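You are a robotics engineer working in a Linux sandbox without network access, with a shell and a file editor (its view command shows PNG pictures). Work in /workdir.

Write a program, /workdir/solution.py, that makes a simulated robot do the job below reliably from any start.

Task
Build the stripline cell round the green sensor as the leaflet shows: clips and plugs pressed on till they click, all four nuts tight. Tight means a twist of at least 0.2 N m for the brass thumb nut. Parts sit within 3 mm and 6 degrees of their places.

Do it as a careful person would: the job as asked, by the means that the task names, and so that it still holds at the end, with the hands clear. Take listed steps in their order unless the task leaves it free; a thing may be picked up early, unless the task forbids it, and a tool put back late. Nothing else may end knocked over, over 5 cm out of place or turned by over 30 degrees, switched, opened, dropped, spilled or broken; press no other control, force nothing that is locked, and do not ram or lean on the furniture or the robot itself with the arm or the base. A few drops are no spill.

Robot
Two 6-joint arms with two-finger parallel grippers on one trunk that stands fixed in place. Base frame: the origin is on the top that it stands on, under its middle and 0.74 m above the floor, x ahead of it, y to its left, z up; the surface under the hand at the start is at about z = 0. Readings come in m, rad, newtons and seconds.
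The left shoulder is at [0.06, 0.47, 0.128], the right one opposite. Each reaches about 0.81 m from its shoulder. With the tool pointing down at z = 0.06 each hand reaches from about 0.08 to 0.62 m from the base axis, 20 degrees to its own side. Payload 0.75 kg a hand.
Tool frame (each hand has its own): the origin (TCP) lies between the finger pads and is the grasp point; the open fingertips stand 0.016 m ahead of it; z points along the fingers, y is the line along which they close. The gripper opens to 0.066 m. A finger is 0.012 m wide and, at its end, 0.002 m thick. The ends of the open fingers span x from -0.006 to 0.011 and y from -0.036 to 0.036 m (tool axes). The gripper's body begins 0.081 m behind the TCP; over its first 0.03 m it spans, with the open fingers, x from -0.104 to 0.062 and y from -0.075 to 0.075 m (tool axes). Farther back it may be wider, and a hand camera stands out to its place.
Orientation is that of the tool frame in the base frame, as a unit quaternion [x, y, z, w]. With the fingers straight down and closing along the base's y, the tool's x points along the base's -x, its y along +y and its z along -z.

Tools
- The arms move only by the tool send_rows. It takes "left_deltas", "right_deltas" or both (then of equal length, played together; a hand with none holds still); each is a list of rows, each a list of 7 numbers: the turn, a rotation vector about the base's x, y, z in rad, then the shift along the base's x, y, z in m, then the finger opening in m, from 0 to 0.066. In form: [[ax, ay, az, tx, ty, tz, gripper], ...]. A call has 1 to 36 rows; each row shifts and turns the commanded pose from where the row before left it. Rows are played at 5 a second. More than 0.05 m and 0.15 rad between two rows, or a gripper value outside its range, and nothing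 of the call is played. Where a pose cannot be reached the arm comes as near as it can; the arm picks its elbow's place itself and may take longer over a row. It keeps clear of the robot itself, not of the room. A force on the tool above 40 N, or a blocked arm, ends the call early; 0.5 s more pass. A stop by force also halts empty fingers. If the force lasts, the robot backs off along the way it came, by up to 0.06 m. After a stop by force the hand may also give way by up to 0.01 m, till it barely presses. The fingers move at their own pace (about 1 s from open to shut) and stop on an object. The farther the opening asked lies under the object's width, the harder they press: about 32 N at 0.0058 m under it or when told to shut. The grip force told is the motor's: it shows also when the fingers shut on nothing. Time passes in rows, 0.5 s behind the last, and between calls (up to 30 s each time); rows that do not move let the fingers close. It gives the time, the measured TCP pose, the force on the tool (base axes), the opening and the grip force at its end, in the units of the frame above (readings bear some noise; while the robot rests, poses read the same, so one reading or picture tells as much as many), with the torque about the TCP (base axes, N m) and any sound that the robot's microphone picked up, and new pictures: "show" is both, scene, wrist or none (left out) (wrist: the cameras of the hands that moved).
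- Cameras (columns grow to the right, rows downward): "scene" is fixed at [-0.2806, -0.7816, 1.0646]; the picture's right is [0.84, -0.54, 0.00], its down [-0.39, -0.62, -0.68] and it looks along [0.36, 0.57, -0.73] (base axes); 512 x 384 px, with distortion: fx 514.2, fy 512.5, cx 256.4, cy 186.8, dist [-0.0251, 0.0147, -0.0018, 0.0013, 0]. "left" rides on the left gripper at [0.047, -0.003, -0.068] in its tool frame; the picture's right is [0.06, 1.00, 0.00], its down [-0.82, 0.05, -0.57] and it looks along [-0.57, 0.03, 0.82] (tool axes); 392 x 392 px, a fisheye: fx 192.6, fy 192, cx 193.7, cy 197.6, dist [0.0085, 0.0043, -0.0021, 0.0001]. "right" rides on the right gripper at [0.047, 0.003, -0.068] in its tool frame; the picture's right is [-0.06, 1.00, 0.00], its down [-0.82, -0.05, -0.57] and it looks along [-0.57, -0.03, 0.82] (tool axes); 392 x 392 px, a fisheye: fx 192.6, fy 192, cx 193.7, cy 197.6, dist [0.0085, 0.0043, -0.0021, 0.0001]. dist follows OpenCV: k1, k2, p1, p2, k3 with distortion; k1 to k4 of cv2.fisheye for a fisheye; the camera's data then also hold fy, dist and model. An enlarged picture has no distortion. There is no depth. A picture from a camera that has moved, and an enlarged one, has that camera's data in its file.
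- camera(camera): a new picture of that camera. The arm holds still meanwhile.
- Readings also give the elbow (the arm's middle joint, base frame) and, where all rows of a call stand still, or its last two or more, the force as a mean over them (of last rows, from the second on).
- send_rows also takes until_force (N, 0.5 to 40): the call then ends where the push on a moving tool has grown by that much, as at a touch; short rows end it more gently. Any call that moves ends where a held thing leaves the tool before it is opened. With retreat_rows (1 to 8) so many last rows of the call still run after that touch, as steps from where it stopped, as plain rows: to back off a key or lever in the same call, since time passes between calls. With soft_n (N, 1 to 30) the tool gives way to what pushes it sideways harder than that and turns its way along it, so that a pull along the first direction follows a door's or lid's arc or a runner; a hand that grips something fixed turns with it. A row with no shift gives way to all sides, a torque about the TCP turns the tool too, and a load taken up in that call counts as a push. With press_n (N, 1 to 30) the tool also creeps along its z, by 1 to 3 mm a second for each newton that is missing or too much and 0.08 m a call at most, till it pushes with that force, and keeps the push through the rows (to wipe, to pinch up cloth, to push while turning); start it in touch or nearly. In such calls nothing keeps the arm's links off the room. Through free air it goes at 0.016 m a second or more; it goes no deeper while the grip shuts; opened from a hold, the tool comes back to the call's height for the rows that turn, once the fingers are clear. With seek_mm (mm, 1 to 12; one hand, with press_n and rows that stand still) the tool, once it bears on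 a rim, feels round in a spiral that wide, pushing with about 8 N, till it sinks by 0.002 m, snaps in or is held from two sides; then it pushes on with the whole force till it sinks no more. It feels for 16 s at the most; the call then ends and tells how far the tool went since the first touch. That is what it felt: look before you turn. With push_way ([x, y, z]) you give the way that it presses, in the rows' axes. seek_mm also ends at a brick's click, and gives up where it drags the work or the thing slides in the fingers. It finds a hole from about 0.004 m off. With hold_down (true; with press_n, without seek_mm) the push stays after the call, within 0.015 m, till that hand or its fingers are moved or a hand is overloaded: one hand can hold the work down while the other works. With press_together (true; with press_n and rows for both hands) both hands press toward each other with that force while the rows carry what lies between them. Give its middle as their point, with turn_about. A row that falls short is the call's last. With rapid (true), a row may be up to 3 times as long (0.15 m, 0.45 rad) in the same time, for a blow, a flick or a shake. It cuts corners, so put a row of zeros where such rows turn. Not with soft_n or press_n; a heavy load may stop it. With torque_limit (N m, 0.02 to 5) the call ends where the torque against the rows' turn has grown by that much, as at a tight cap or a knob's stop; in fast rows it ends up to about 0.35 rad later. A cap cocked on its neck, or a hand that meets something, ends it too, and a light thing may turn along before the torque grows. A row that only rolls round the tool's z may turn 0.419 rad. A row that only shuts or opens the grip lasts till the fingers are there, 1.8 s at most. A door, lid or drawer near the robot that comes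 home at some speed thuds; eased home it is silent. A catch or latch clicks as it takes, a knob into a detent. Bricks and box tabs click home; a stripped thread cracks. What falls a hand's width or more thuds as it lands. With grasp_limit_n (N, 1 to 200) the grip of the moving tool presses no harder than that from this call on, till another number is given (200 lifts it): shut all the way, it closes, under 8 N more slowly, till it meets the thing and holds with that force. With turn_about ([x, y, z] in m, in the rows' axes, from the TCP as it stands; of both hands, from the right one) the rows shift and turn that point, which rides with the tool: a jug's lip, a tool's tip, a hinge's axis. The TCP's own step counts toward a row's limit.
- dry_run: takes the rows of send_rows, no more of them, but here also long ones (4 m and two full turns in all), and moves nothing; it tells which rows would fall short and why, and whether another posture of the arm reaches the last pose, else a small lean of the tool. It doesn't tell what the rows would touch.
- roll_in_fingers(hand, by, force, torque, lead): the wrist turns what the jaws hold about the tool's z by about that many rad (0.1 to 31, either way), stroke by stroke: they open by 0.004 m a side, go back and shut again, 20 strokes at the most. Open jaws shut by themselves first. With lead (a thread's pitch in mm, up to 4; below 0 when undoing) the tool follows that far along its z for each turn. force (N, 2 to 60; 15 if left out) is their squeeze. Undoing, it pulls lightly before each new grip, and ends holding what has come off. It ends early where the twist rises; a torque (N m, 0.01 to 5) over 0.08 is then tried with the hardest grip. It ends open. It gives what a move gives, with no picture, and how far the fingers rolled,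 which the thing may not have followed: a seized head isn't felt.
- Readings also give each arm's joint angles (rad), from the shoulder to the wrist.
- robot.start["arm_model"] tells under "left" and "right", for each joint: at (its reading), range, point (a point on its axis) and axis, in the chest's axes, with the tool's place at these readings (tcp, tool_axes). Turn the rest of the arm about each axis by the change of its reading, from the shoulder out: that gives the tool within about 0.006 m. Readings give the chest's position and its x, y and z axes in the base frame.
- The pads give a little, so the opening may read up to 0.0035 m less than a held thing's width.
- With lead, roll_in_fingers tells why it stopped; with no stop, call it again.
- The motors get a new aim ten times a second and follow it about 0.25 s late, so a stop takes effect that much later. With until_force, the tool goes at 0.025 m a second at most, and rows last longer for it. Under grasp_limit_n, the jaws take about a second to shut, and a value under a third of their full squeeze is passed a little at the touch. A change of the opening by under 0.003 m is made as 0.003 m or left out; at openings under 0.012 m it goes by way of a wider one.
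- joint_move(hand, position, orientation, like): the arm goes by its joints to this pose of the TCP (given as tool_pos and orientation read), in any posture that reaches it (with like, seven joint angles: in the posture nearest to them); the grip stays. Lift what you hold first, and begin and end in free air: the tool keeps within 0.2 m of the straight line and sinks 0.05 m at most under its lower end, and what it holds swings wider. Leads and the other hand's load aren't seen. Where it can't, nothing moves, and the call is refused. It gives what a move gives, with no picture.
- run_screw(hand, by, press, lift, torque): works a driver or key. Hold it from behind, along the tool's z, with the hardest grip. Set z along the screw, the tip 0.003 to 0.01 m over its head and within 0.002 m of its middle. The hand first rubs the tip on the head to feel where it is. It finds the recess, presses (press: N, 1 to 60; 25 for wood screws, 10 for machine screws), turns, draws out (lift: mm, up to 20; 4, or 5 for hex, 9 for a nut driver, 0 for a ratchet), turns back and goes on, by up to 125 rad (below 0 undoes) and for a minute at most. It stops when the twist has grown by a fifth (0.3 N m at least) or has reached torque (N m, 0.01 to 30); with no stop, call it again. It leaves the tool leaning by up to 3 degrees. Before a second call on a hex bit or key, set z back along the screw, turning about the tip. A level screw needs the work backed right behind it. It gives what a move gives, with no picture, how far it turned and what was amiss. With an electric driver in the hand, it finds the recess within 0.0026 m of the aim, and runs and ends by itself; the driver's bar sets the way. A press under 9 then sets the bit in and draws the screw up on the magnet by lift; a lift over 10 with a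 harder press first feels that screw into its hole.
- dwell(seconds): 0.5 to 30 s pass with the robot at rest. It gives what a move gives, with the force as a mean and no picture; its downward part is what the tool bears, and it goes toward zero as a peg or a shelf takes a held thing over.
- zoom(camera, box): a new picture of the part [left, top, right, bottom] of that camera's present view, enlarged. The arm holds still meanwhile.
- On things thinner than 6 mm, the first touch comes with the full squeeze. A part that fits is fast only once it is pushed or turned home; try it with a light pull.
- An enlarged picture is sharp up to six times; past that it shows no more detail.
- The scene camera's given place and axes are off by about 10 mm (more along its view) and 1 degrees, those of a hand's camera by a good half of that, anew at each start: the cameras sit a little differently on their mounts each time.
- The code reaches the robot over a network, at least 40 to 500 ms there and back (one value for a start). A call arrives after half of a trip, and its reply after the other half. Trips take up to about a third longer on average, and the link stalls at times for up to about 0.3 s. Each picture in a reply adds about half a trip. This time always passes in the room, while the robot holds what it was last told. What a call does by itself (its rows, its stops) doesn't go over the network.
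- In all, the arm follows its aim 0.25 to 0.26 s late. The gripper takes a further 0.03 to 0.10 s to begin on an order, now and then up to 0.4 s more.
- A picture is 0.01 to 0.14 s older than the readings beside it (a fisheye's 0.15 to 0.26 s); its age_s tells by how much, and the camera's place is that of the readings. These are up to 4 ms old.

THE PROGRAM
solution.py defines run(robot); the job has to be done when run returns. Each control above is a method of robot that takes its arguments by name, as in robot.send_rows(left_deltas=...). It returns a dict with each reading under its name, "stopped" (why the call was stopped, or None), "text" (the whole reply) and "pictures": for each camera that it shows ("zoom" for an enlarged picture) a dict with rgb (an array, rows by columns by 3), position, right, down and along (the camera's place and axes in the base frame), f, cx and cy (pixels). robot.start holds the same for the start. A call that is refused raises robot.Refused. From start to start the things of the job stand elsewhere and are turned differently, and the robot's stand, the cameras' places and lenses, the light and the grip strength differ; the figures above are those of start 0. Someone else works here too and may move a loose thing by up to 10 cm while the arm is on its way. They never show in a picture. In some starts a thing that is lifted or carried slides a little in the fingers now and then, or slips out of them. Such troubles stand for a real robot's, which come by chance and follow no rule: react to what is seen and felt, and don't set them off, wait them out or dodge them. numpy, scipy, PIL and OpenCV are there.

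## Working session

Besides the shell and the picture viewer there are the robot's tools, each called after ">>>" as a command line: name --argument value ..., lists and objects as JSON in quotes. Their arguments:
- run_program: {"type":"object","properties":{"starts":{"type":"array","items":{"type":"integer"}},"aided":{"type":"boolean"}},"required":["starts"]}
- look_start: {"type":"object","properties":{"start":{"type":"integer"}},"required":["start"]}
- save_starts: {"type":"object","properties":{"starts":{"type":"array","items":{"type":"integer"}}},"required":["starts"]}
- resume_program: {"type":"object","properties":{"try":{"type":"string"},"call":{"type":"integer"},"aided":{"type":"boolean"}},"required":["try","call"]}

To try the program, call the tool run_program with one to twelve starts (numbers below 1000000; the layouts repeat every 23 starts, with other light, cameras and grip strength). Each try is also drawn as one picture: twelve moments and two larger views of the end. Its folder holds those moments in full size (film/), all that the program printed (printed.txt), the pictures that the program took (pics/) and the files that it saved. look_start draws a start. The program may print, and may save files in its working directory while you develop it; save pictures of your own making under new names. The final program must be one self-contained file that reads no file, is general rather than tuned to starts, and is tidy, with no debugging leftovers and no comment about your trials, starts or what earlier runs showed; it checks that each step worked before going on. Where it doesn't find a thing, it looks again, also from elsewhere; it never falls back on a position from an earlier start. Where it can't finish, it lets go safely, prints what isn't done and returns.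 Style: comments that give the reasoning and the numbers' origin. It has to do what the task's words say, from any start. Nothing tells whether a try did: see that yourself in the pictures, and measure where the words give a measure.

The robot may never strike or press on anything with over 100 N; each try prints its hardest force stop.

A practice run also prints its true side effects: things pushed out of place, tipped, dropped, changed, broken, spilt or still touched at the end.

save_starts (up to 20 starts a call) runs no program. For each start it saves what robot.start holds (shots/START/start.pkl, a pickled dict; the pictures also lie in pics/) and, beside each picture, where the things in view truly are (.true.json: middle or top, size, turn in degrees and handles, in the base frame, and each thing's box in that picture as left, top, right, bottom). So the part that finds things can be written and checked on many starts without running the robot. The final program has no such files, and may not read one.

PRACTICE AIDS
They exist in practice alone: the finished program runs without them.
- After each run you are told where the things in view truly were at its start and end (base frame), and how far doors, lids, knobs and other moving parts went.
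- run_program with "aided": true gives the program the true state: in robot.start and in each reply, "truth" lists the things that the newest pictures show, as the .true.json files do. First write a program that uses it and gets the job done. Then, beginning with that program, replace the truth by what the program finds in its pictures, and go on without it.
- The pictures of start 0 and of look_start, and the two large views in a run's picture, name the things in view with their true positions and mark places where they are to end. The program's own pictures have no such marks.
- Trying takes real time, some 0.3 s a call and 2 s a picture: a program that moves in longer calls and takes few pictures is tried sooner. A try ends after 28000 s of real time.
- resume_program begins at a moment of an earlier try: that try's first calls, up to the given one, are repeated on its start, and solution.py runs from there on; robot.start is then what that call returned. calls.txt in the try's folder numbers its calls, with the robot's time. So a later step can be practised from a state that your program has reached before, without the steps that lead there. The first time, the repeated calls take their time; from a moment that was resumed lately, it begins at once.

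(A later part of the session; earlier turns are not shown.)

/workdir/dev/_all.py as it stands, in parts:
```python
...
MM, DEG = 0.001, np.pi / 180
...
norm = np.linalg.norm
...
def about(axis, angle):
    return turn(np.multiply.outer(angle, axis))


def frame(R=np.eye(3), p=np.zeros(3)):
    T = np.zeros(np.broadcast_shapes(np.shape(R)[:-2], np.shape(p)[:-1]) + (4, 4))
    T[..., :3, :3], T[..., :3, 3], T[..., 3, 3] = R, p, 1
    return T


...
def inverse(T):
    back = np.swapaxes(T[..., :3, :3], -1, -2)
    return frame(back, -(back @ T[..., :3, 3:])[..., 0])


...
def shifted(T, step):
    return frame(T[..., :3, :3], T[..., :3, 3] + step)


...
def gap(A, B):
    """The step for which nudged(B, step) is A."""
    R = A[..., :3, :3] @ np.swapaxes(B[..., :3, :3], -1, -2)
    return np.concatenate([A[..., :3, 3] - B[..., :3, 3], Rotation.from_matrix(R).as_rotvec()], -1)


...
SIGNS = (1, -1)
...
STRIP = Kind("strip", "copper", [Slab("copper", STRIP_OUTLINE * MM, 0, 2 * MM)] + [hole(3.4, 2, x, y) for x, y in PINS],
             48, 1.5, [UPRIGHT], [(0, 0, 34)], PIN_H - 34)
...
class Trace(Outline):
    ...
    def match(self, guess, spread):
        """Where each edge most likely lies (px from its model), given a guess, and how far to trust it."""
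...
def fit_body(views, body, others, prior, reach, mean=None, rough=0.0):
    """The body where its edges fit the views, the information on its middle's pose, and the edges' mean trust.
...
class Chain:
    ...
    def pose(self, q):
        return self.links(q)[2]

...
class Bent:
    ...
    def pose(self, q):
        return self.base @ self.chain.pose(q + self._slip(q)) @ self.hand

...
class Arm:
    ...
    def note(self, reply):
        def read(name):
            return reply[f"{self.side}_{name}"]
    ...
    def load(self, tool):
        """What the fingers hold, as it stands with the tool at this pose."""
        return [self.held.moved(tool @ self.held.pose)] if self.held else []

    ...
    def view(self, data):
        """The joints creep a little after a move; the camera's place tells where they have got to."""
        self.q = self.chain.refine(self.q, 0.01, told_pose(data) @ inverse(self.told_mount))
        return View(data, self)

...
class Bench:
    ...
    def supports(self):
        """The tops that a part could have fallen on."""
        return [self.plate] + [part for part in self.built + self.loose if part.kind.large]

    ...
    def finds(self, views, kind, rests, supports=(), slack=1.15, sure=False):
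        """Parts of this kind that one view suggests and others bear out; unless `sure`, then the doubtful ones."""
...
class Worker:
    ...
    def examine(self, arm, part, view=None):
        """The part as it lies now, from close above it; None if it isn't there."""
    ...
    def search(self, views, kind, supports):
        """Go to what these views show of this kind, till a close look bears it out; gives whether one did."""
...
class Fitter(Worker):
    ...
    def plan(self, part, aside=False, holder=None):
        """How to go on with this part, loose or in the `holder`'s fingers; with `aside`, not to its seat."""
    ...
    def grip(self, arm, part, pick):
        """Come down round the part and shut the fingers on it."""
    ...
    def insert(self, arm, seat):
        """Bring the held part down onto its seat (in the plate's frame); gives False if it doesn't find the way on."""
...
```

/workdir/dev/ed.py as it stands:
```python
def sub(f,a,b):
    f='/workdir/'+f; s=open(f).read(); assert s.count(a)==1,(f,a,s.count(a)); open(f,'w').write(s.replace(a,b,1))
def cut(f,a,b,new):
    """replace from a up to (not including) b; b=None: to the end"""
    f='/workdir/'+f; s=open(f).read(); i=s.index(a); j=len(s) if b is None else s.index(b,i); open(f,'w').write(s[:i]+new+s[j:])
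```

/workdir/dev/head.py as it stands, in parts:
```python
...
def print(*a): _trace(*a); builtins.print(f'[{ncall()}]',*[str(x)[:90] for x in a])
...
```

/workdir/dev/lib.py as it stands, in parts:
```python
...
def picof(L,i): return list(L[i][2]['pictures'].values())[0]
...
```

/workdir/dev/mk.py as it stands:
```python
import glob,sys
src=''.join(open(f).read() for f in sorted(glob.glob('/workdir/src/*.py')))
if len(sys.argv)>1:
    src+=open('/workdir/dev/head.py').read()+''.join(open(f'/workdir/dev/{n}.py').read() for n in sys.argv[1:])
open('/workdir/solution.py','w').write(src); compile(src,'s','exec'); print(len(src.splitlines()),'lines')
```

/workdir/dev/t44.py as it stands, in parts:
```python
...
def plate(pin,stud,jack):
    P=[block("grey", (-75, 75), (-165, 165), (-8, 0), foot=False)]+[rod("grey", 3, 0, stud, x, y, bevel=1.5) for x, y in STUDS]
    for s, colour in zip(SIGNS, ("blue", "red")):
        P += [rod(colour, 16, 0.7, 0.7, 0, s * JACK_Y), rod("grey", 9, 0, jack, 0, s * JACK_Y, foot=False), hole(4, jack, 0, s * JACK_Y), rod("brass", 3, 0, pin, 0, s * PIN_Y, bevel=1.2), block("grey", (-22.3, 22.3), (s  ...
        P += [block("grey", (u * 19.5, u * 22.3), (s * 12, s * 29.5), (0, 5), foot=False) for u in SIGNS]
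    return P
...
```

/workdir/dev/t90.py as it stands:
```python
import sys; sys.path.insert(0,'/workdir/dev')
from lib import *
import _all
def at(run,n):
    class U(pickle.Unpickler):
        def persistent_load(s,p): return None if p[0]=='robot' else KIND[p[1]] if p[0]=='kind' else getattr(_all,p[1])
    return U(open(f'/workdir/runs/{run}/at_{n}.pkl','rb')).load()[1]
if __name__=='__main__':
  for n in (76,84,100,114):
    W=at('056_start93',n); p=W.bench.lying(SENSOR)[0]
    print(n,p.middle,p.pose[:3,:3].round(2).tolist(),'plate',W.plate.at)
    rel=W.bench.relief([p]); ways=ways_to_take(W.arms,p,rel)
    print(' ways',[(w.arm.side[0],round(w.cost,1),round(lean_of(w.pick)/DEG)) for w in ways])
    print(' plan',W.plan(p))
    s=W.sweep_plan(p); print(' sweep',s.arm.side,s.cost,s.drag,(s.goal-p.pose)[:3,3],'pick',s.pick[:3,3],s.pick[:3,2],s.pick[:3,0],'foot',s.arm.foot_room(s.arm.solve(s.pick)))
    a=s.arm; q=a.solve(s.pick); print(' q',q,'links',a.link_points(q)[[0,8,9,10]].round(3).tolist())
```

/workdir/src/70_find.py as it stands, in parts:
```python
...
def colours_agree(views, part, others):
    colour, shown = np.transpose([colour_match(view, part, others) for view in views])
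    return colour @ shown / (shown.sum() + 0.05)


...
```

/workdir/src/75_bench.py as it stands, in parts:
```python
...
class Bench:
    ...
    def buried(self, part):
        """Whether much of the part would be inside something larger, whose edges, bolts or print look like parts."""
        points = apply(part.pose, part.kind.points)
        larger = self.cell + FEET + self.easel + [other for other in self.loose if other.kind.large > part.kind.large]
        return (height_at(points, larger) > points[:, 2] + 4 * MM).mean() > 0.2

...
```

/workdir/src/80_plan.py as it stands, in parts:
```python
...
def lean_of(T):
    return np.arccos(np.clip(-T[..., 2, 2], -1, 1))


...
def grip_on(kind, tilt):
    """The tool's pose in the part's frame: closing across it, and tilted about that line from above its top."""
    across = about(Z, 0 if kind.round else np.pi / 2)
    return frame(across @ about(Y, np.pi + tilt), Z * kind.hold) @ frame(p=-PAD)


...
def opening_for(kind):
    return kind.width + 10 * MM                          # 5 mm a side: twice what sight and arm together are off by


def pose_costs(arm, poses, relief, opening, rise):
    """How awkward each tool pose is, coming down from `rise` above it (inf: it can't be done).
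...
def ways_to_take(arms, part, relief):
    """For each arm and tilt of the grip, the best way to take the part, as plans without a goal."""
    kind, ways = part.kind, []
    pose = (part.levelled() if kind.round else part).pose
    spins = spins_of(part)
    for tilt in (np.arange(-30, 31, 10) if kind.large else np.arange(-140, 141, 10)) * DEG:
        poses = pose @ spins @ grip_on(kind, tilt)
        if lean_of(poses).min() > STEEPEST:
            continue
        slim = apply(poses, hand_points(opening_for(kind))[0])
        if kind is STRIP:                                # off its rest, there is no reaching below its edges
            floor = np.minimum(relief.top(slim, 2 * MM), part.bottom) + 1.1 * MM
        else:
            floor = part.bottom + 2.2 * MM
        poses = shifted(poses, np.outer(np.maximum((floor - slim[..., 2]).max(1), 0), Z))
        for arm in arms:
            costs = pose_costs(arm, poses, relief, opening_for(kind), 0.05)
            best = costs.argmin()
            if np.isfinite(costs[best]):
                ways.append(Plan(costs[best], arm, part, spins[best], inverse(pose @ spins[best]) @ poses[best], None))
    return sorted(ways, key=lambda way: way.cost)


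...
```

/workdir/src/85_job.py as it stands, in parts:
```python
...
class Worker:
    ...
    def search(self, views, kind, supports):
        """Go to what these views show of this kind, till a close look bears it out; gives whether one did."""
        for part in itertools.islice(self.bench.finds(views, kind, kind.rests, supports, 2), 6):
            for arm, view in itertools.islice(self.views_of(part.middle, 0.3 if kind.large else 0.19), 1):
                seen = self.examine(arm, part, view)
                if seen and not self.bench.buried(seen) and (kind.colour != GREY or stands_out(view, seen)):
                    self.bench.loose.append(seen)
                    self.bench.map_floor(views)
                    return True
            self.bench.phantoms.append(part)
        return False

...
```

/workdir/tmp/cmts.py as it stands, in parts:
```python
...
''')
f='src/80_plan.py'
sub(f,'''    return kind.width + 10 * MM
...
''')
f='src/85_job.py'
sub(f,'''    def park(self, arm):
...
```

View /workdir/tmp/m.png

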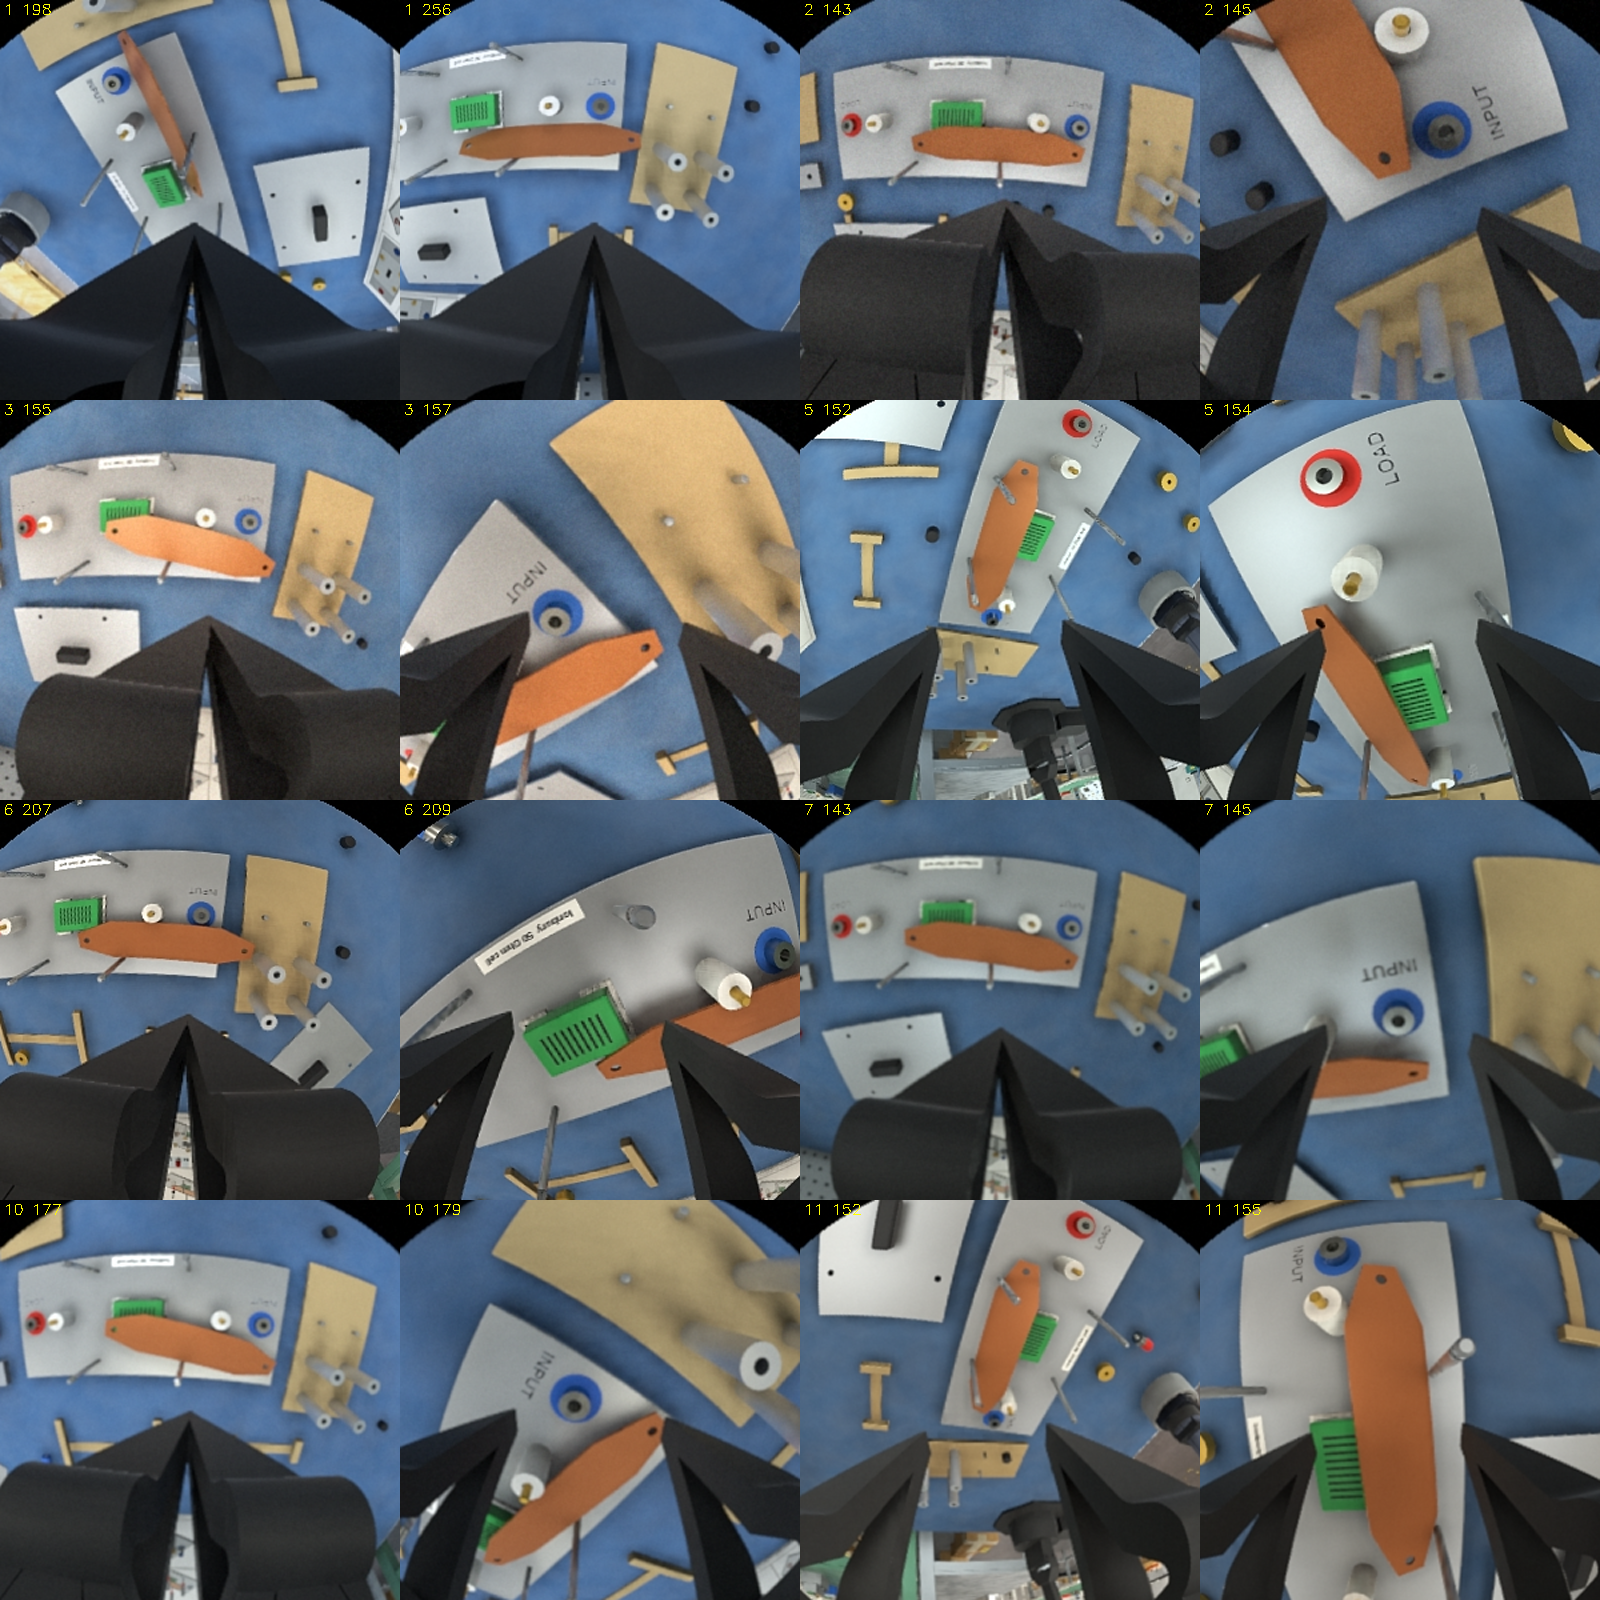

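```bash
cd /workdir && grep -n "^def \|^class \|    def " src/70_find.py src/40_fit.py src/75_bench.py | cut -d: -f3- | tr '\n' ';' | sed 's/  */ /g'; echo; sed -n '/^def settle/,/^def /p;/^def guesses/,/^def /p;/^def best_fit/,/^def /p' src/70_find.py; sed -n '/^class Part/,/^[A-Zcd]/p' src/35_parts.py
```

```text
class Part(Body):; def __init__(self, kind, pose):; def bottom(self):; def top(self):; def rest(self):; def sits_at(self, seat):; def levelled(self):; def set_on(self, point):;def postures(kind, rests, step=15):;def guesses(view, kind, rests, where, unknown, supports, floor):;def witnesses(views, part, others):;def colours_agree(views, part, others):;def settle(views, part, others, reach):;def best_fit(views, leads, others):;def by_its_slots(view, sensor):;def find_leaflet(views, plate):; def scores(places):;class Outline:; def __init__(self, view, targets, others=None, pitch=4.0):;class Trace(Outline):; def __init__(self, view, targets, others, reach, pitch=4.0):; def _contrast(self, view):; def stress_hue(v): # shading changes brightness, but hardly the hue; def match(self, guess, spread):; def jacobian(self, origin):;def solve_edges(traces, jacobians, prior, offset, spreads, noise=1.0):;def narrowing(reach):;def fit_body(views, body, others, prior, reach, mean=None, rough=0.0):;def colour_match(view, body, others):;def boundary(view, inner, outer, materials, same=False):; def odds(uv):;def rim_scores(view, body, shifts, margin, unknown, ground):;def stands_out(view, body):;def height_at(points, bodies):;class Relief:; def __init__(self, heights, bodies):; def of(cls, bodies):; def cells(cls, points):; def points(cls, cells):; def top(self, points, margin=0.0):; def clears(self, points, aside, above):;class Bench:; def __init__(self, plate):; def set_easel(self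, foot):; def cell(self):; def move_plate(self, seen):; def bodies(self, but=()):; def supports(self):; def missing(self, kind):; def lying(self, kind):; def on_seats(self, kind):; def open_seats(self, kind):; def seated(self, kind, seat):; def borne_out(self, views, part, trust):; def replace(self, old, new):; def adopt(self, kind):; def map_floor(self, views):; def relief(self, but=()):; def free_places(self, kind, relief):; def mask(self, view, but=()):; def leads(self, views, kind, rests, supports, slack):; def distance(view, spots):; def finds(self, views, kind, rests, supports=(), slack=1.15, sure=False):; def list_parts(self, views):; def possible(self, part, view):; def buried(self, part):; def taken(self, part):;
def guesses(view, kind, rests, where, unknown, supports, floor):
    """Places in the mask `where` that show this kind's outline and colours: (score, part), best first."""
    window = max(3, int(0.5 * kind.width * view.f[0] / view.eye[2]))
    coloured = cv2.blur(view.odds[..., kind.colour] * ~unknown, (window, window)) > 0.4
    patch = np.ones((window | 1,) * 2)                   # to close it over labels and holes
    coloured = cv2.morphologyEx(np.uint8(coloured), cv2.MORPH_CLOSE, patch) > 0
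    seeds = view.grid[where & coloured]
    size = 12 * int(view.f[0] / 96)                      # within a tile of 7 degrees, a part looks much the same
    tiles, found = seeds // size, []
    for tile in np.unique(tiles, axis=0):
        pixels = seeds[(tiles == tile).all(1)]
        centre = pixels.mean(0)
        ray = view.sight(centre)
        (depth,), (ground,), _ = cast(supports, view.eye, ray[None])
        level = view.eye[2] + depth * ray[2] if np.isfinite(depth) else floor
        for part in postures(kind, rests):
            height = level + part.middle[2] - part.bottom
            part = part.set_on(np.r_[view.on_level(centre, height)[:2], level])
            margin = max(1.5, 0.18 * np.ptp(part.own_corners[:, 0]) * view.scale(part.middle))
            tried = pixels[(pixels % max(1, int(min(margin, window) / 2)) == 0).all(1)]
            if len(tried):
                scores = rim_scores(view, part, tried - centre, margin, unknown, ground)[0].mean(1)
                spot = view.on_level(tried[scores.argmax()], height)
                found.append((scores.max(), part.set_on(np.r_[spot[:2], level])))
    return sorted(found, key=lambda guess: -guess[0])


def witnesses(views, part, others):
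def settle(views, part, others, reach):
    """The resting part where it fits the views best; its `trust` tells how well edges and colours agree."""
    tilt = 5 * DEG if part.kind.large else 1.5 * DEG     # the large parts may lie half on something
    prior = certainty([max(reach, 3 * MM)] * 2, 4 * MM if len(views) > 1 else 2 * MM, tilt, tilt, 15 * DEG)
    level = part.levelled()
    part, _, trust = fit_body(views, part, others, prior, reach, shifted(level.pose, Z * max(-level.bottom, 0)))
    part.trust = trust * colours_agree(views, part, others)
    return part


def best_fit(views, leads, others):
def best_fit(views, leads, others):
    """Of the guesses at one spot, the way of lying that fits the views best."""
    fits = []
    for score, part in leads:
        fresh = all(part.pose[:3, 2] @ other.pose[:3, 2] < 0.8 for other in fits)
        if fresh and score > 0.75 * leads[0][0] and len(fits) < 5:
            reach = 0.15 * np.ptp(part.own_corners[:, 0])
            fits.append(settle(views, part, others, reach))
            if norm(fits[-1].middle - part.middle) > reach:        # it has come far, and may not be there yet
                fits.append(settle(views, fits.pop(), others, reach))
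    return max(fits, key=lambda part: part.trust + 0.02 * (part.rest is UPRIGHT), default=None)


def by_its_slots(view, sensor):
```

```bash
cd /workdir && sed -n '/    def finds/,/    def [a-eg-z]/p;/    def supports/,/^$/p;/    def buried/,/^$/p' src/75_bench.py; for s in 2 5 11; do grep -A400 DROP runs/063_start$s/trace.txt | grep "seen strip\|sweep\|take strip" | head -9 | cut -c1-110; echo; done
```

```text
    def supports(self):
        """The tops that a part could have fallen on."""
        return [self.plate] + [part for part in self.built + self.loose if part.kind.large]

    def finds(self, views, kind, rests, supports=(), slack=1.15, sure=False):
        """Parts of this kind that one view suggests and others bear out; unless `sure`, then the doubtful ones."""
        leads, doubtful = self.leads(views, kind, rests, supports, slack), []
        for _ in range(40):
            if not leads:
                break
            guess, others = leads[0][1], self.bodies()
            here = [lead for lead in leads if norm(lead[1].middle[:2] - guess.middle[:2]) < 0.6 * guess.radius]
            leads = [lead for lead in leads if lead not in here]
            shown = witnesses(views, guess, others)
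            if shown and self.possible(guess, shown[0]) and colours_agree(shown, guess, others) > 0.35:
                part = best_fit(shown, here, others)
                if part.trust > 0.55 and len(shown) > 1 and self.possible(part, shown[0]):
                    yield part
                elif part.trust > 0.3 and not sure and self.possible(part, shown[0]):
                    doubtful.append(part)
        yield from itertools.filterfalse(self.taken, sorted(doubtful, key=lambda part: -part.trust))

    def list_parts(self, views):
    def buried(self, part):
        """Whether much of the part would be inside something larger, whose edges, bolts or print look like parts."""
        points = apply(part.pose, part.kind.points)
        larger = self.cell + FEET + self.easel + [other for other in self.loose if other.kind.large > part.kind.large]
        return (height_at(points, larger) > points[:, 2] + 4 * MM).mean() > 0.2

[143]   seen strip l [-0.1 -0.6 -1.1  1.1 -0.8] 0.76 U 12.33
[145]   seen strip l [ 1.   1.3 -2.5 -1.2 -2. ] 0.7 U 9.78
[158] sweep strip l [0.311, 0.029, 0.021] [ -0.33 -18.  ] 0.95 0 [ 0.2 -0.9 -4.1]
[169]   seen strip l [  0.    0.6  -0.2   1.3 -20.5] 0.76 U 20.32
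[172]   seen strip r [ 1.5  0.3 -2.3 -0.  19.7] 0.7 U 9.9
[187] sweep strip r [0.312, 0.007, 0.022] [ 8.68 15.77] 1.95 0 [-0.2 -0.7 -4.7]
[199]   seen strip l [ -0.7   0.9  -0.1   1.1 -20.3] 0.76 U 20.33
[202]   seen strip r [ 0.5  0.6 -0.3 -1.  20.7] 0.78 U 10.93
[204]   seen strip r [-0.3 -4.3 -0.5  3.  -0.7] 0.65 U 9.34

[152]   seen strip r [  0.3  -0.2  -0.4   1.1 -22. ] 0.75 U 19.52
[154]   seen strip r [ 1.1  1.5 -1.4 -0.6 19.6] 0.69 U 10.38
[157]   seen strip l [ 0.9 -1.7 -2.3 -1.3 -1.1] 0.71 U 8.47
[172] sweep strip l [0.319, -0.001, 0.019] [ -0.03 -18.  ] 1.94 0 [-0.8  0.6 -4.7]
[183]   seen strip r [  0.   -0.2   0.4   0.7 -19.8] 0.75 U 19.99
[185]   seen strip r [ 1.7  0.2 -3.3 -1.1 18. ] 0.73 U 9.76
[187]   seen strip r [-1.7  0.7  4.1  1.  -0.4] 0.71 U 13.95
[189]   seen strip r [ 0.6 -0.5 -0.4 -0.6  2.8] 0.8 U 12.9
[200] sweep strip r [0.318, -0.019, 0.025] [17.45  0.58] 1.29 3 [ 0.5  0.7 -3.9]

[152]   seen strip r [  0.3   0.2  -1.1   1.8 -25.1] 0.73 U 20.01
[155]   seen strip r [-1.9  0.6 -6.8 -4.8 -6.8] 0.63 U 6.21
[162]   seen strip r [ 2.5 -2.8 -4.1 -1.1 18.3] 0.58 U -0.57
[164]   seen strip r [-1.  -5.6  2.1  3.5  4.7] 0.61 U 3.7
[171]   seen strip r [-0.2  8.3 10.1  0.4  8.3] 0.77 U 11.18
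[173]   seen strip r [-0.4 -1.4  0.4  1.4 -0.1] 0.7 U 12.08
[187] sweep strip r [0.315, -0.002, 0.024] [18.    0.23] 1.31 0 [ 0.1  0.1 -4.9]
[197]   seen strip r [  0.4  -0.1  -0.5   1.8 -22.5] 0.74 U 19.17
[199]   seen strip r [-1.2 -1.7 -0.2 -0.3  2.4] 0.74 U 18.22
```

```bash
cd /workdir && grep -n "def replayed" -A14 dev/lib.py; grep -n "def picof" -A8 dev/lib.py; sed -n '/^class Part/,/^def guesses/p' src/70_find.py; sed -n '/^def fit_body/,/^def /p' src/40_fit.py; ls runs/063_start1 | grep at_ | tr '\n' ' '
```

```text
109:def replayed(run,name,L=None):
110-    import _all
111-    L=L or load(run); R=Replay(L,0)
112-    class U(pickle.Unpickler):
113-        def persistent_load(s,p): return R if p[0]=='robot' else KIND[p[1]] if p[0]=='kind' else getattr(_all,p[1])
114-    R.i,W=U(open(f'/workdir/runs/{run}/'+(f'at_{name}.pkl' if isinstance(name,int) else f'cp_{name}.pkl'),'rb')).load(); R.i-=base_of(run,L); W.troubles=(Trouble,Refused); return W
115-def mmdeg(g): return np.r_[g[:3]/MM,g[3:]/DEG]
36:def picof(L,i): return list(L[i][2]['pictures'].values())[0]
37-def big(rgb,s,gamma=1): return cv2.resize((255*(rgb/255.)**gamma).astype(np.uint8),None,fx=s,fy=s,interpolation=cv2.INTER_CUBIC)
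38-def dots(im,uv,s,c=(255,255,0),r=1):
39-    for u in uv:
40-        if np.all(np.abs(u)<5000): cv2.circle(im,tuple(np.round(((u+0.5)*s-0.5)*16).astype(int)),int(16*r),c,-1,cv2.LINE_AA,4)
41-    return im
42-def seg(im,uv,s,c=(255,255,0)):
43-    cv2.polylines(im,[np.round(((np.clip(uv,-3000,3000)+0.5)*s-0.5)*16).astype(np.int32)],False,c,1,cv2.LINE_AA,4)
44-def label(im,t): cv2.putText(im,str(t),(3,14),0,0.5,(255,255,0),1); return im
class Part(Body):
    def __init__(self, kind, pose):
        super().__init__(kind.solids, pose)
        self.kind, self.trust = kind, 0.0
        self.turned, self.tight = 0.0, False             # how far a nut has been screwed on (rad), and with what result

    @property
    def bottom(self):
        return self.corners[:, 2].min()

    @property
    def top(self):
        return self.corners[:, 2].max()

    @property
    def rest(self):
        """The nearest of the ways in which it can lie."""
        x, y, z = self.pose[2, :3]                       # the way up, in its own axes
        up = [np.hypot(x, y), 0, z] if self.kind.round else [abs(x), abs(y), z]
        return max(self.kind.rests, key=lambda R: np.r_[np.abs(R[2, :2]), R[2, 2]] @ up)

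    def sits_at(self, seat):
        """Whether it is on this seat: off its pin, stud or socket it would be 10 mm aside or more, or have toppled."""
        return self.rest is UPRIGHT and norm(gap(self.pose, seat) / [0.007, 0.007, 0.007, 0.15, 0.15, np.inf]) < 1

    def levelled(self):
        """The same, turned about its middle to lie just as it would on a level top."""
        if not self.kind.round:
            up = self.pose[:3, :3] @ self.rest[2]
            R = swing(up * np.sign(up[2]), Z) @ self.pose[:3, :3]
        elif self.rest is LYING:
            R = about(Z, np.arctan2(self.pose[1, 2], self.pose[0, 2])) @ LYING
        else:
            R = self.rest
        return self.moved(frame(R, self.middle - R @ self.own_middle))

    def set_on(self, point):
        """The same, with its middle over this point and its bottom at that height."""
        return self.moved(shifted(self.pose, np.r_[point[:2] - self.middle[:2], point[2] - self.bottom]))


def postures(kind, rests, step=15):
    """The part in each of these ways of lying, turned in steps (degrees) where that changes its look."""
    for rest in rests:
        period = step if kind.round and rest is not LYING else 360 if INVERTED is kind.rests[-1] else 180
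        for yaw in range(0, period, step):
            yield Part(kind, frame(about(Z, yaw * DEG) @ rest))


def guesses(view, kind, rests, where, unknown, supports, floor):
def fit_body(views, body, others, prior, reach, mean=None, rough=0.0):
    """The body where its edges fit the views, the information on its middle's pose, and the edges' mean trust.

    `prior` is the information on the pose `mean` beforehand, and `reach` (m) how far off an edge may be.
    The model's own shape is off by `rough` (m). That is the same along a whole arc, so it doesn't average out.
    """
    to_middle = frame(p=body.own_middle)
    mean = (body.pose if mean is None else mean) @ to_middle
    scales = np.array([view.scale(body.middle) for view in views])
    for spreads in narrowing(reach * scales.max()):
        spreads = np.maximum(spreads, rough * scales.max())
        traces = [Trace(view, [body], others, 2 * spreads[0] * scale / scales.max() + 1, max(4, spreads[0]))
                  for view, scale in zip(views, scales)]
        noise = max(1.0, rough * scales.max() * np.sqrt(sum(trace.count for trace in traces) / 4))
        step, info, trust = solve_edges(traces, [trace.jacobian(body.middle) for trace in traces], prior,
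                                        gap(body.pose @ to_middle, mean), spreads, noise)
        body = body.moved(nudged(body.pose @ to_middle, step) @ inverse(to_middle))
    # Steel may mirror just what lies behind it, so those of its edges that don't show are not held against the fit.
    steel = np.concatenate([(trace.materials == STEEL).any(1) for trace in traces])
    return body, info, trust.sum() / (np.where(steel, trust, 1).sum() + 5)


def colour_match(view, body, others):
at_110.pkl at_134.pkl at_147.pkl at_199.pkl at_248.pkl at_301.pkl at_315.pkl at_327.pkl at_356.pkl at_381.pkl at_404.pkl at_43.pkl at_430.pkl at_457.pkl at_475.pkl at_492.pkl at_88.pkl 
```

```bash
cd /workdir && cat > tmp/e3.py <<'EOF'
import sys; sys.path.insert(0,'dev')
from ed import *
sub('src/70_find.py','''    part, _, trust = fit_body(views, part, others, prior, reach, shifted(level.pose, Z * max(-level.bottom, 0)))
    part.trust = trust * colours_agree(views, part, others)
''','''    mean = shifted(level.pose, Z * max(-level.bottom, 0))
    for _ in range(3):
        # A strip that is once found aslant, leaning on what it fell on, is no longer drawn toward lying level.
        start = part
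        part, _, trust = fit_body(views, start, others, prior, reach, start.pose if start.leans else mean)
        if not part.leans or norm(gap(part.pose, start.pose)[3:]) < 4 * DEG:
            break
    part.trust = trust * colours_agree(views, part, others)
''')
sub('src/70_find.py','''    def sits_at(self, seat):''','''    @property
    def leans(self):
        return self.kind is STRIP and abs(self.pose[2, 2]) < np.cos(8 * DEG)

    def sits_at(self, seat):''')
sub('src/80_plan.py','''    for tilt in (np.arange(-30, 31, 10) if kind.large else np.arange(-140, 141, 10)) * DEG:
        poses = pose @ spins @ grip_on(kind, tilt)
''','''    tilts = (np.arange(-30, 31, 10) if kind.large else np.arange(-140, 141, 10)) * DEG
    # The strip's edges run parallel for 60 mm each way, but far from its middle its weight may turn it in the grip.
    for tilt, along in itertools.product(tilts, np.arange(-48, 49, 16) * MM if kind is STRIP else [0]):
        poses = pose @ spins @ frame(p=Y * along) @ grip_on(kind, tilt)
''')
sub('src/80_plan.py','''            costs = pose_costs(arm, poses, relief, opening_for(kind), 0.05)
            best = costs.argmin()
            if np.isfinite(costs[best]):
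                ways''','''            costs = pose_costs(arm, poses, relief, opening_for(kind), 0.05) + abs(along) / 0.016
            best = costs.argmin()
            if np.isfinite(costs[best]):
                ways''')
EOF
python tmp/e3.py; cat > dev/t98.py <<'EOF'
import sys; sys.path.insert(0,'/workdir/dev')
from t90 import *
import re,time,glob
np.set_printoptions(precision=1,suppress=True,linewidth=160)
def views_in(W,L,a,b):
    out=[]
    for i in range(a+1,b+1):
        n,k,r=L[i]
        if n in('send_rows','joint_move'):
            for arm in W.arms: arm.note(r)
        if n=='camera':
            arm=W.arms[k['camera']=='right']; out.append((arm,arm.view(picof(L,i))))
    return out
def show(W,p):
    T=inverse(W.plate.pose)@p.pose
    return f"mid {(inverse(W.plate.pose)@np.r_[p.middle,1])[:3]*1e3} roll {np.degrees(np.arcsin(T[2,0])):.0f} pitch {np.degrees(np.arcsin(T[2,1])):.0f} bottom {p.bottom*1e3:.1f} trust {p.trust:.2f}"
for s in sys.argv[2].split(','):
    run=f'{sys.argv[1]}_start{s}'; L=load(run)
    T=open(f'/workdir/runs/{run}/trace.txt').read().split('\n')
    i=[k for k,l in enumerate(T) if 'DROP' in l][0]
    n=[int(re.match(r'\[(\d+)\]',l)[1]) for l in T[i:] if '] CP' in l][0]
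    W=at(run,n); V=views_in(W,L,n,n+14)
    views=[v for a,v in V[:3]]
    found=next(W.bench.finds(views,STRIP,STRIP.rests,(),2),None) or next(W.bench.finds(views,STRIP,STRIP.rests,W.bench.supports(),2),None)
    print(s,found and show(W,found))
    if not found: continue
    p=found
    for arm,v in V[3:5]:
        p=W.examine(arm,p,v) or p; print('   ',show(W,p))
    t=time.time(); plan=W.plan(p)
    print('    plan',plan and (plan.arm.side,round(plan.cost,1),plan.direct,(plan.grip[:3,3]*1e3).round(0).tolist(),round(lean_of(plan.pick)/DEG)),round(time.time()-t,1))
EOF
python dev/t98.py 063 1,2,3,5,6,7,8,10,11
```

```text
1 None
2 mid [29.7 49.1 12.7] roll -26 pitch -1 bottom 12.3 trust 0.79
    mid [29.5 48.9 12.2] roll -26 pitch -1 bottom 12.1 trust 0.76
    mid [30.4 49.4 11.4] roll -25 pitch -1 bottom 11.4 trust 0.71
    plan ('left', np.float64(2.5), True, [-3.0, -13.0, 18.0], 25) 0.2
3 mid [33.4 80.1 12.5] roll 6 pitch 7 bottom 10.8 trust 0.78
    mid [32.8 80.1 13.4] roll 5 pitch 8 bottom 10.3 trust 0.73
    mid [32.8 80.8 12.8] roll 7 pitch 9 bottom 7.0 trust 0.72
    plan ('left', np.float64(4.2), True, [0.0, 31.0, 13.0], 13) 1.0
5 mid [30.6 20.4 11.4] roll -26 pitch 0 bottom 11.8 trust 0.80
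    mid [31.2 20.2 11.9] roll -26 pitch 0 bottom 12.3 trust 0.77
    mid [31.8 21.6  9.8] roll -25 pitch 1 bottom 10.1 trust 0.70
    plan ('left', np.float64(1.7), True, [3.0, 1.0, 19.0], 26) 0.2
6 mid [ 31.8 102.   13.2] roll 21 pitch 2 bottom 13.8 trust 0.80
    mid [ 31.  101.6  13.6] roll 21 pitch 0 bottom 15.9 trust 0.77
    mid [ 32.5 100.9  12.9] roll 22 pitch -0 bottom 15.1 trust 0.72
    plan ('left', np.float64(2.1), True, [2.0, -11.0, 16.0], 24) 0.2
7 mid [30.3 53.3 12.8] roll -22 pitch -4 bottom 11.0 trust 0.78
    mid [29.6 52.9 11.8] roll -23 pitch -3 bottom 10.9 trust 0.76
    mid [31.5 52.9 11.9] roll -22 pitch -4 bottom 9.3 trust 0.67
    plan ('left', np.float64(2.7), True, [-1.0, -11.0, 14.0], 26) 0.3
8 mid [ 27.6 117.5  13.1] roll -26 pitch -1 bottom 12.6 trust 0.79
    mid [ 26.6 117.3  13.2] roll -26 pitch 0 bottom 13.2 trust 0.76
    mid [ 28.7 116.4  13.9] roll -29 pitch 1 bottom 12.1 trust 0.77
    plan ('left', np.float64(1.5), True, [3.0, 3.0, 18.0], 29) 0.3
10 mid [30.7 63.8 13.5] roll 17 pitch 6 bottom 10.9 trust 0.78
    mid [30.7 63.4 13.4] roll 17 pitch 6 bottom 11.0 trust 0.76
    mid [30.9 63.  13.2] roll 17 pitch 5 bottom 12.0 trust 0.74
    plan ('left', np.float64(3.8), True, [0.0, 15.0, 14.0], 30) 0.3
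11 mid [31.8 20.3 11.4] roll -27 pitch -0 bottom 11.5 trust 0.80
    mid [32.6 20.6 12. ] roll -27 pitch -0 bottom 11.8 trust 0.75
    mid [32.1 21.1 12.1] roll -27 pitch -1 bottom 11.6 trust 0.78
    plan ('left', np.float64(1.6), True, [3.0, 1.0, 19.0], 29) 0.2
```

```bash
cd /workdir && sed -n '/    def leads/,/    def finds/p;/    def possible/,/    def buried/p' src/75_bench.py; cat > tmp/a5.py <<'EOF'
import sys; sys.argv=['x','063','']
src=open('/workdir/dev/t98.py').read().split("for s in sys.argv[2]")[0]; exec(src)
for run,n in (('063_start1',147),('063_start1',199),('063_start6',392)):
    L=load(run)
    if not glob.glob(f'runs/{run}/at_{n}.pkl'): n=[int(re.search(r'at_(\d+)',f)[1]) for f in glob.glob(f'runs/{run}/at_*')]; n=min(k for k in n if k>=342)
    W=at(run,n); V=views_in(W,L,n,n+10); views=[v for a,v in V[:3]]
    for name,rests in (('flat',STRIP.rests),('slant',[about(Y,a*DEG) for a in (-45,45)])):
      for sup in ((),W.bench.supports()):
        t=time.time()
        found=next(W.bench.finds(views,STRIP,rests,sup,2),None)
        print(run,n,name,len(sup),found and (show(W,found),W.bench.buried(found)),round(time.time()-t,1))
        if found:
            plan=W.plan(found); print('    plan',plan and (plan.arm.side,round(plan.cost,1),plan.direct,(plan.grip[:3,3]*1e3).round(0).tolist(),round(lean_of(plan.pick)/DEG)))
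EOF
python tmp/a5.py
```

```text
    def leads(self, views, kind, rests, supports, slack):
        """Guesses at a part of this kind, from the views at most `slack` times as far from it as the nearest."""
        def distance(view, spots):
            uv = view.project(spots)
            seen = view.shows(uv, 20) & ~view.at(self.mask(view, supports), uv)
            return np.where(seen, norm(spots - view.eye, axis=-1), 1)
        found = []
        for view in views:
            spots = view.on_level(view.grid[::8, ::8] + 3.5, 0.02)
            nearest = np.min([distance(other, spots) for other in views], 0)
            near = view.near(spots) & (norm(spots - view.eye, axis=-1) < slack * nearest)
            near &= np.abs(spots[..., 1]) < 0.52         # the bench ends at 0.57
            unknown = self.mask(view, supports)
            where = np.kron(near, np.ones((8, 8), bool)) & ~unknown
            found += guesses(view, kind, rests, where, unknown, supports, self.WOOD_HEIGHT / (1 if kind.large else 3))
        return sorted((lead for lead in found if lead[0] > 0.3), key=lambda lead: -lead[0])

    def finds(self, views, kind, rests, supports=(), slack=1.15, sure=False):
    def possible(self, part, view):
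        """Whether the part could be there: on the bench and not beyond its edge, where no known part stands."""
        ring = view.project(apply(flat(*part.middle[:2]), SPINS[:, :3, 0] * (part.radius + 0.02)))
        ground = view.at(view.odds, ring[view.shows(ring) & ~view.at(self.mask(view), ring)])[:, [TABLE, WOOD]]
        return ground.sum() >= 0.5 * len(ground) - 1 and not self.taken(part) and not self.buried(part)

    def buried(self, part):
063_start1 147 flat 0 None 1.2
063_start1 147 flat 2 None 3.1
063_start1 147 slant 0 ('mid [36.6 83.9 19.4] roll 50 pitch 0 bottom 11.8 trust 0.75', np.False_) 1.6
    plan None
063_start1 147 slant 2 ('mid [36.6 83.9 19.3] roll 50 pitch 0 bottom 11.8 trust 0.75', np.False_) 5.2
    plan None
063_start1 199 flat 0 None 1.0
063_start1 199 flat 2 None 3.0
063_start1 199 slant 0 ('mid [36.3 84.1 19.9] roll 51 pitch 0 bottom 12.6 trust 0.75', np.False_) 1.2
    plan None
063_start1 199 slant 2 ('mid [36.3 84.1 19.9] roll 51 pitch 0 bottom 12.6 trust 0.75', np.False_) 3.5
    plan None
063_start6 392 flat 0 None 1.0
063_start6 392 flat 2 None 3.0
063_start6 392 slant 0 None 0.8
063_start6 392 slant 2 ('mid [18.  96.9 20.3] roll -54 pitch 0 bottom 12.2 trust 0.78', np.False_) 3.6
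    plan ('left', np.float64(2.2), True, [7.0, 3.0, 18.0], 54)
```

```bash
cd /workdir && cat > tmp/e4.py <<'EOF'
import sys; sys.path.insert(0,'dev')
from ed import *
sub('src/85_job.py','''        for part in itertools.islice(self.bench.finds(views, kind, kind.rests, supports, 2), 6):
''','''        aslant = [about(Y, s * 45 * DEG) for s in SIGNS if kind is STRIP]      # fallen between the studs and the sensor
        for part in itertools.islice(self.bench.finds(views, kind, kind.rests + aslant, supports, 2), 6):
''')
EOF
python tmp/e4.py
python dev/mk.py spies butter3
```

```text
2704 lines
```

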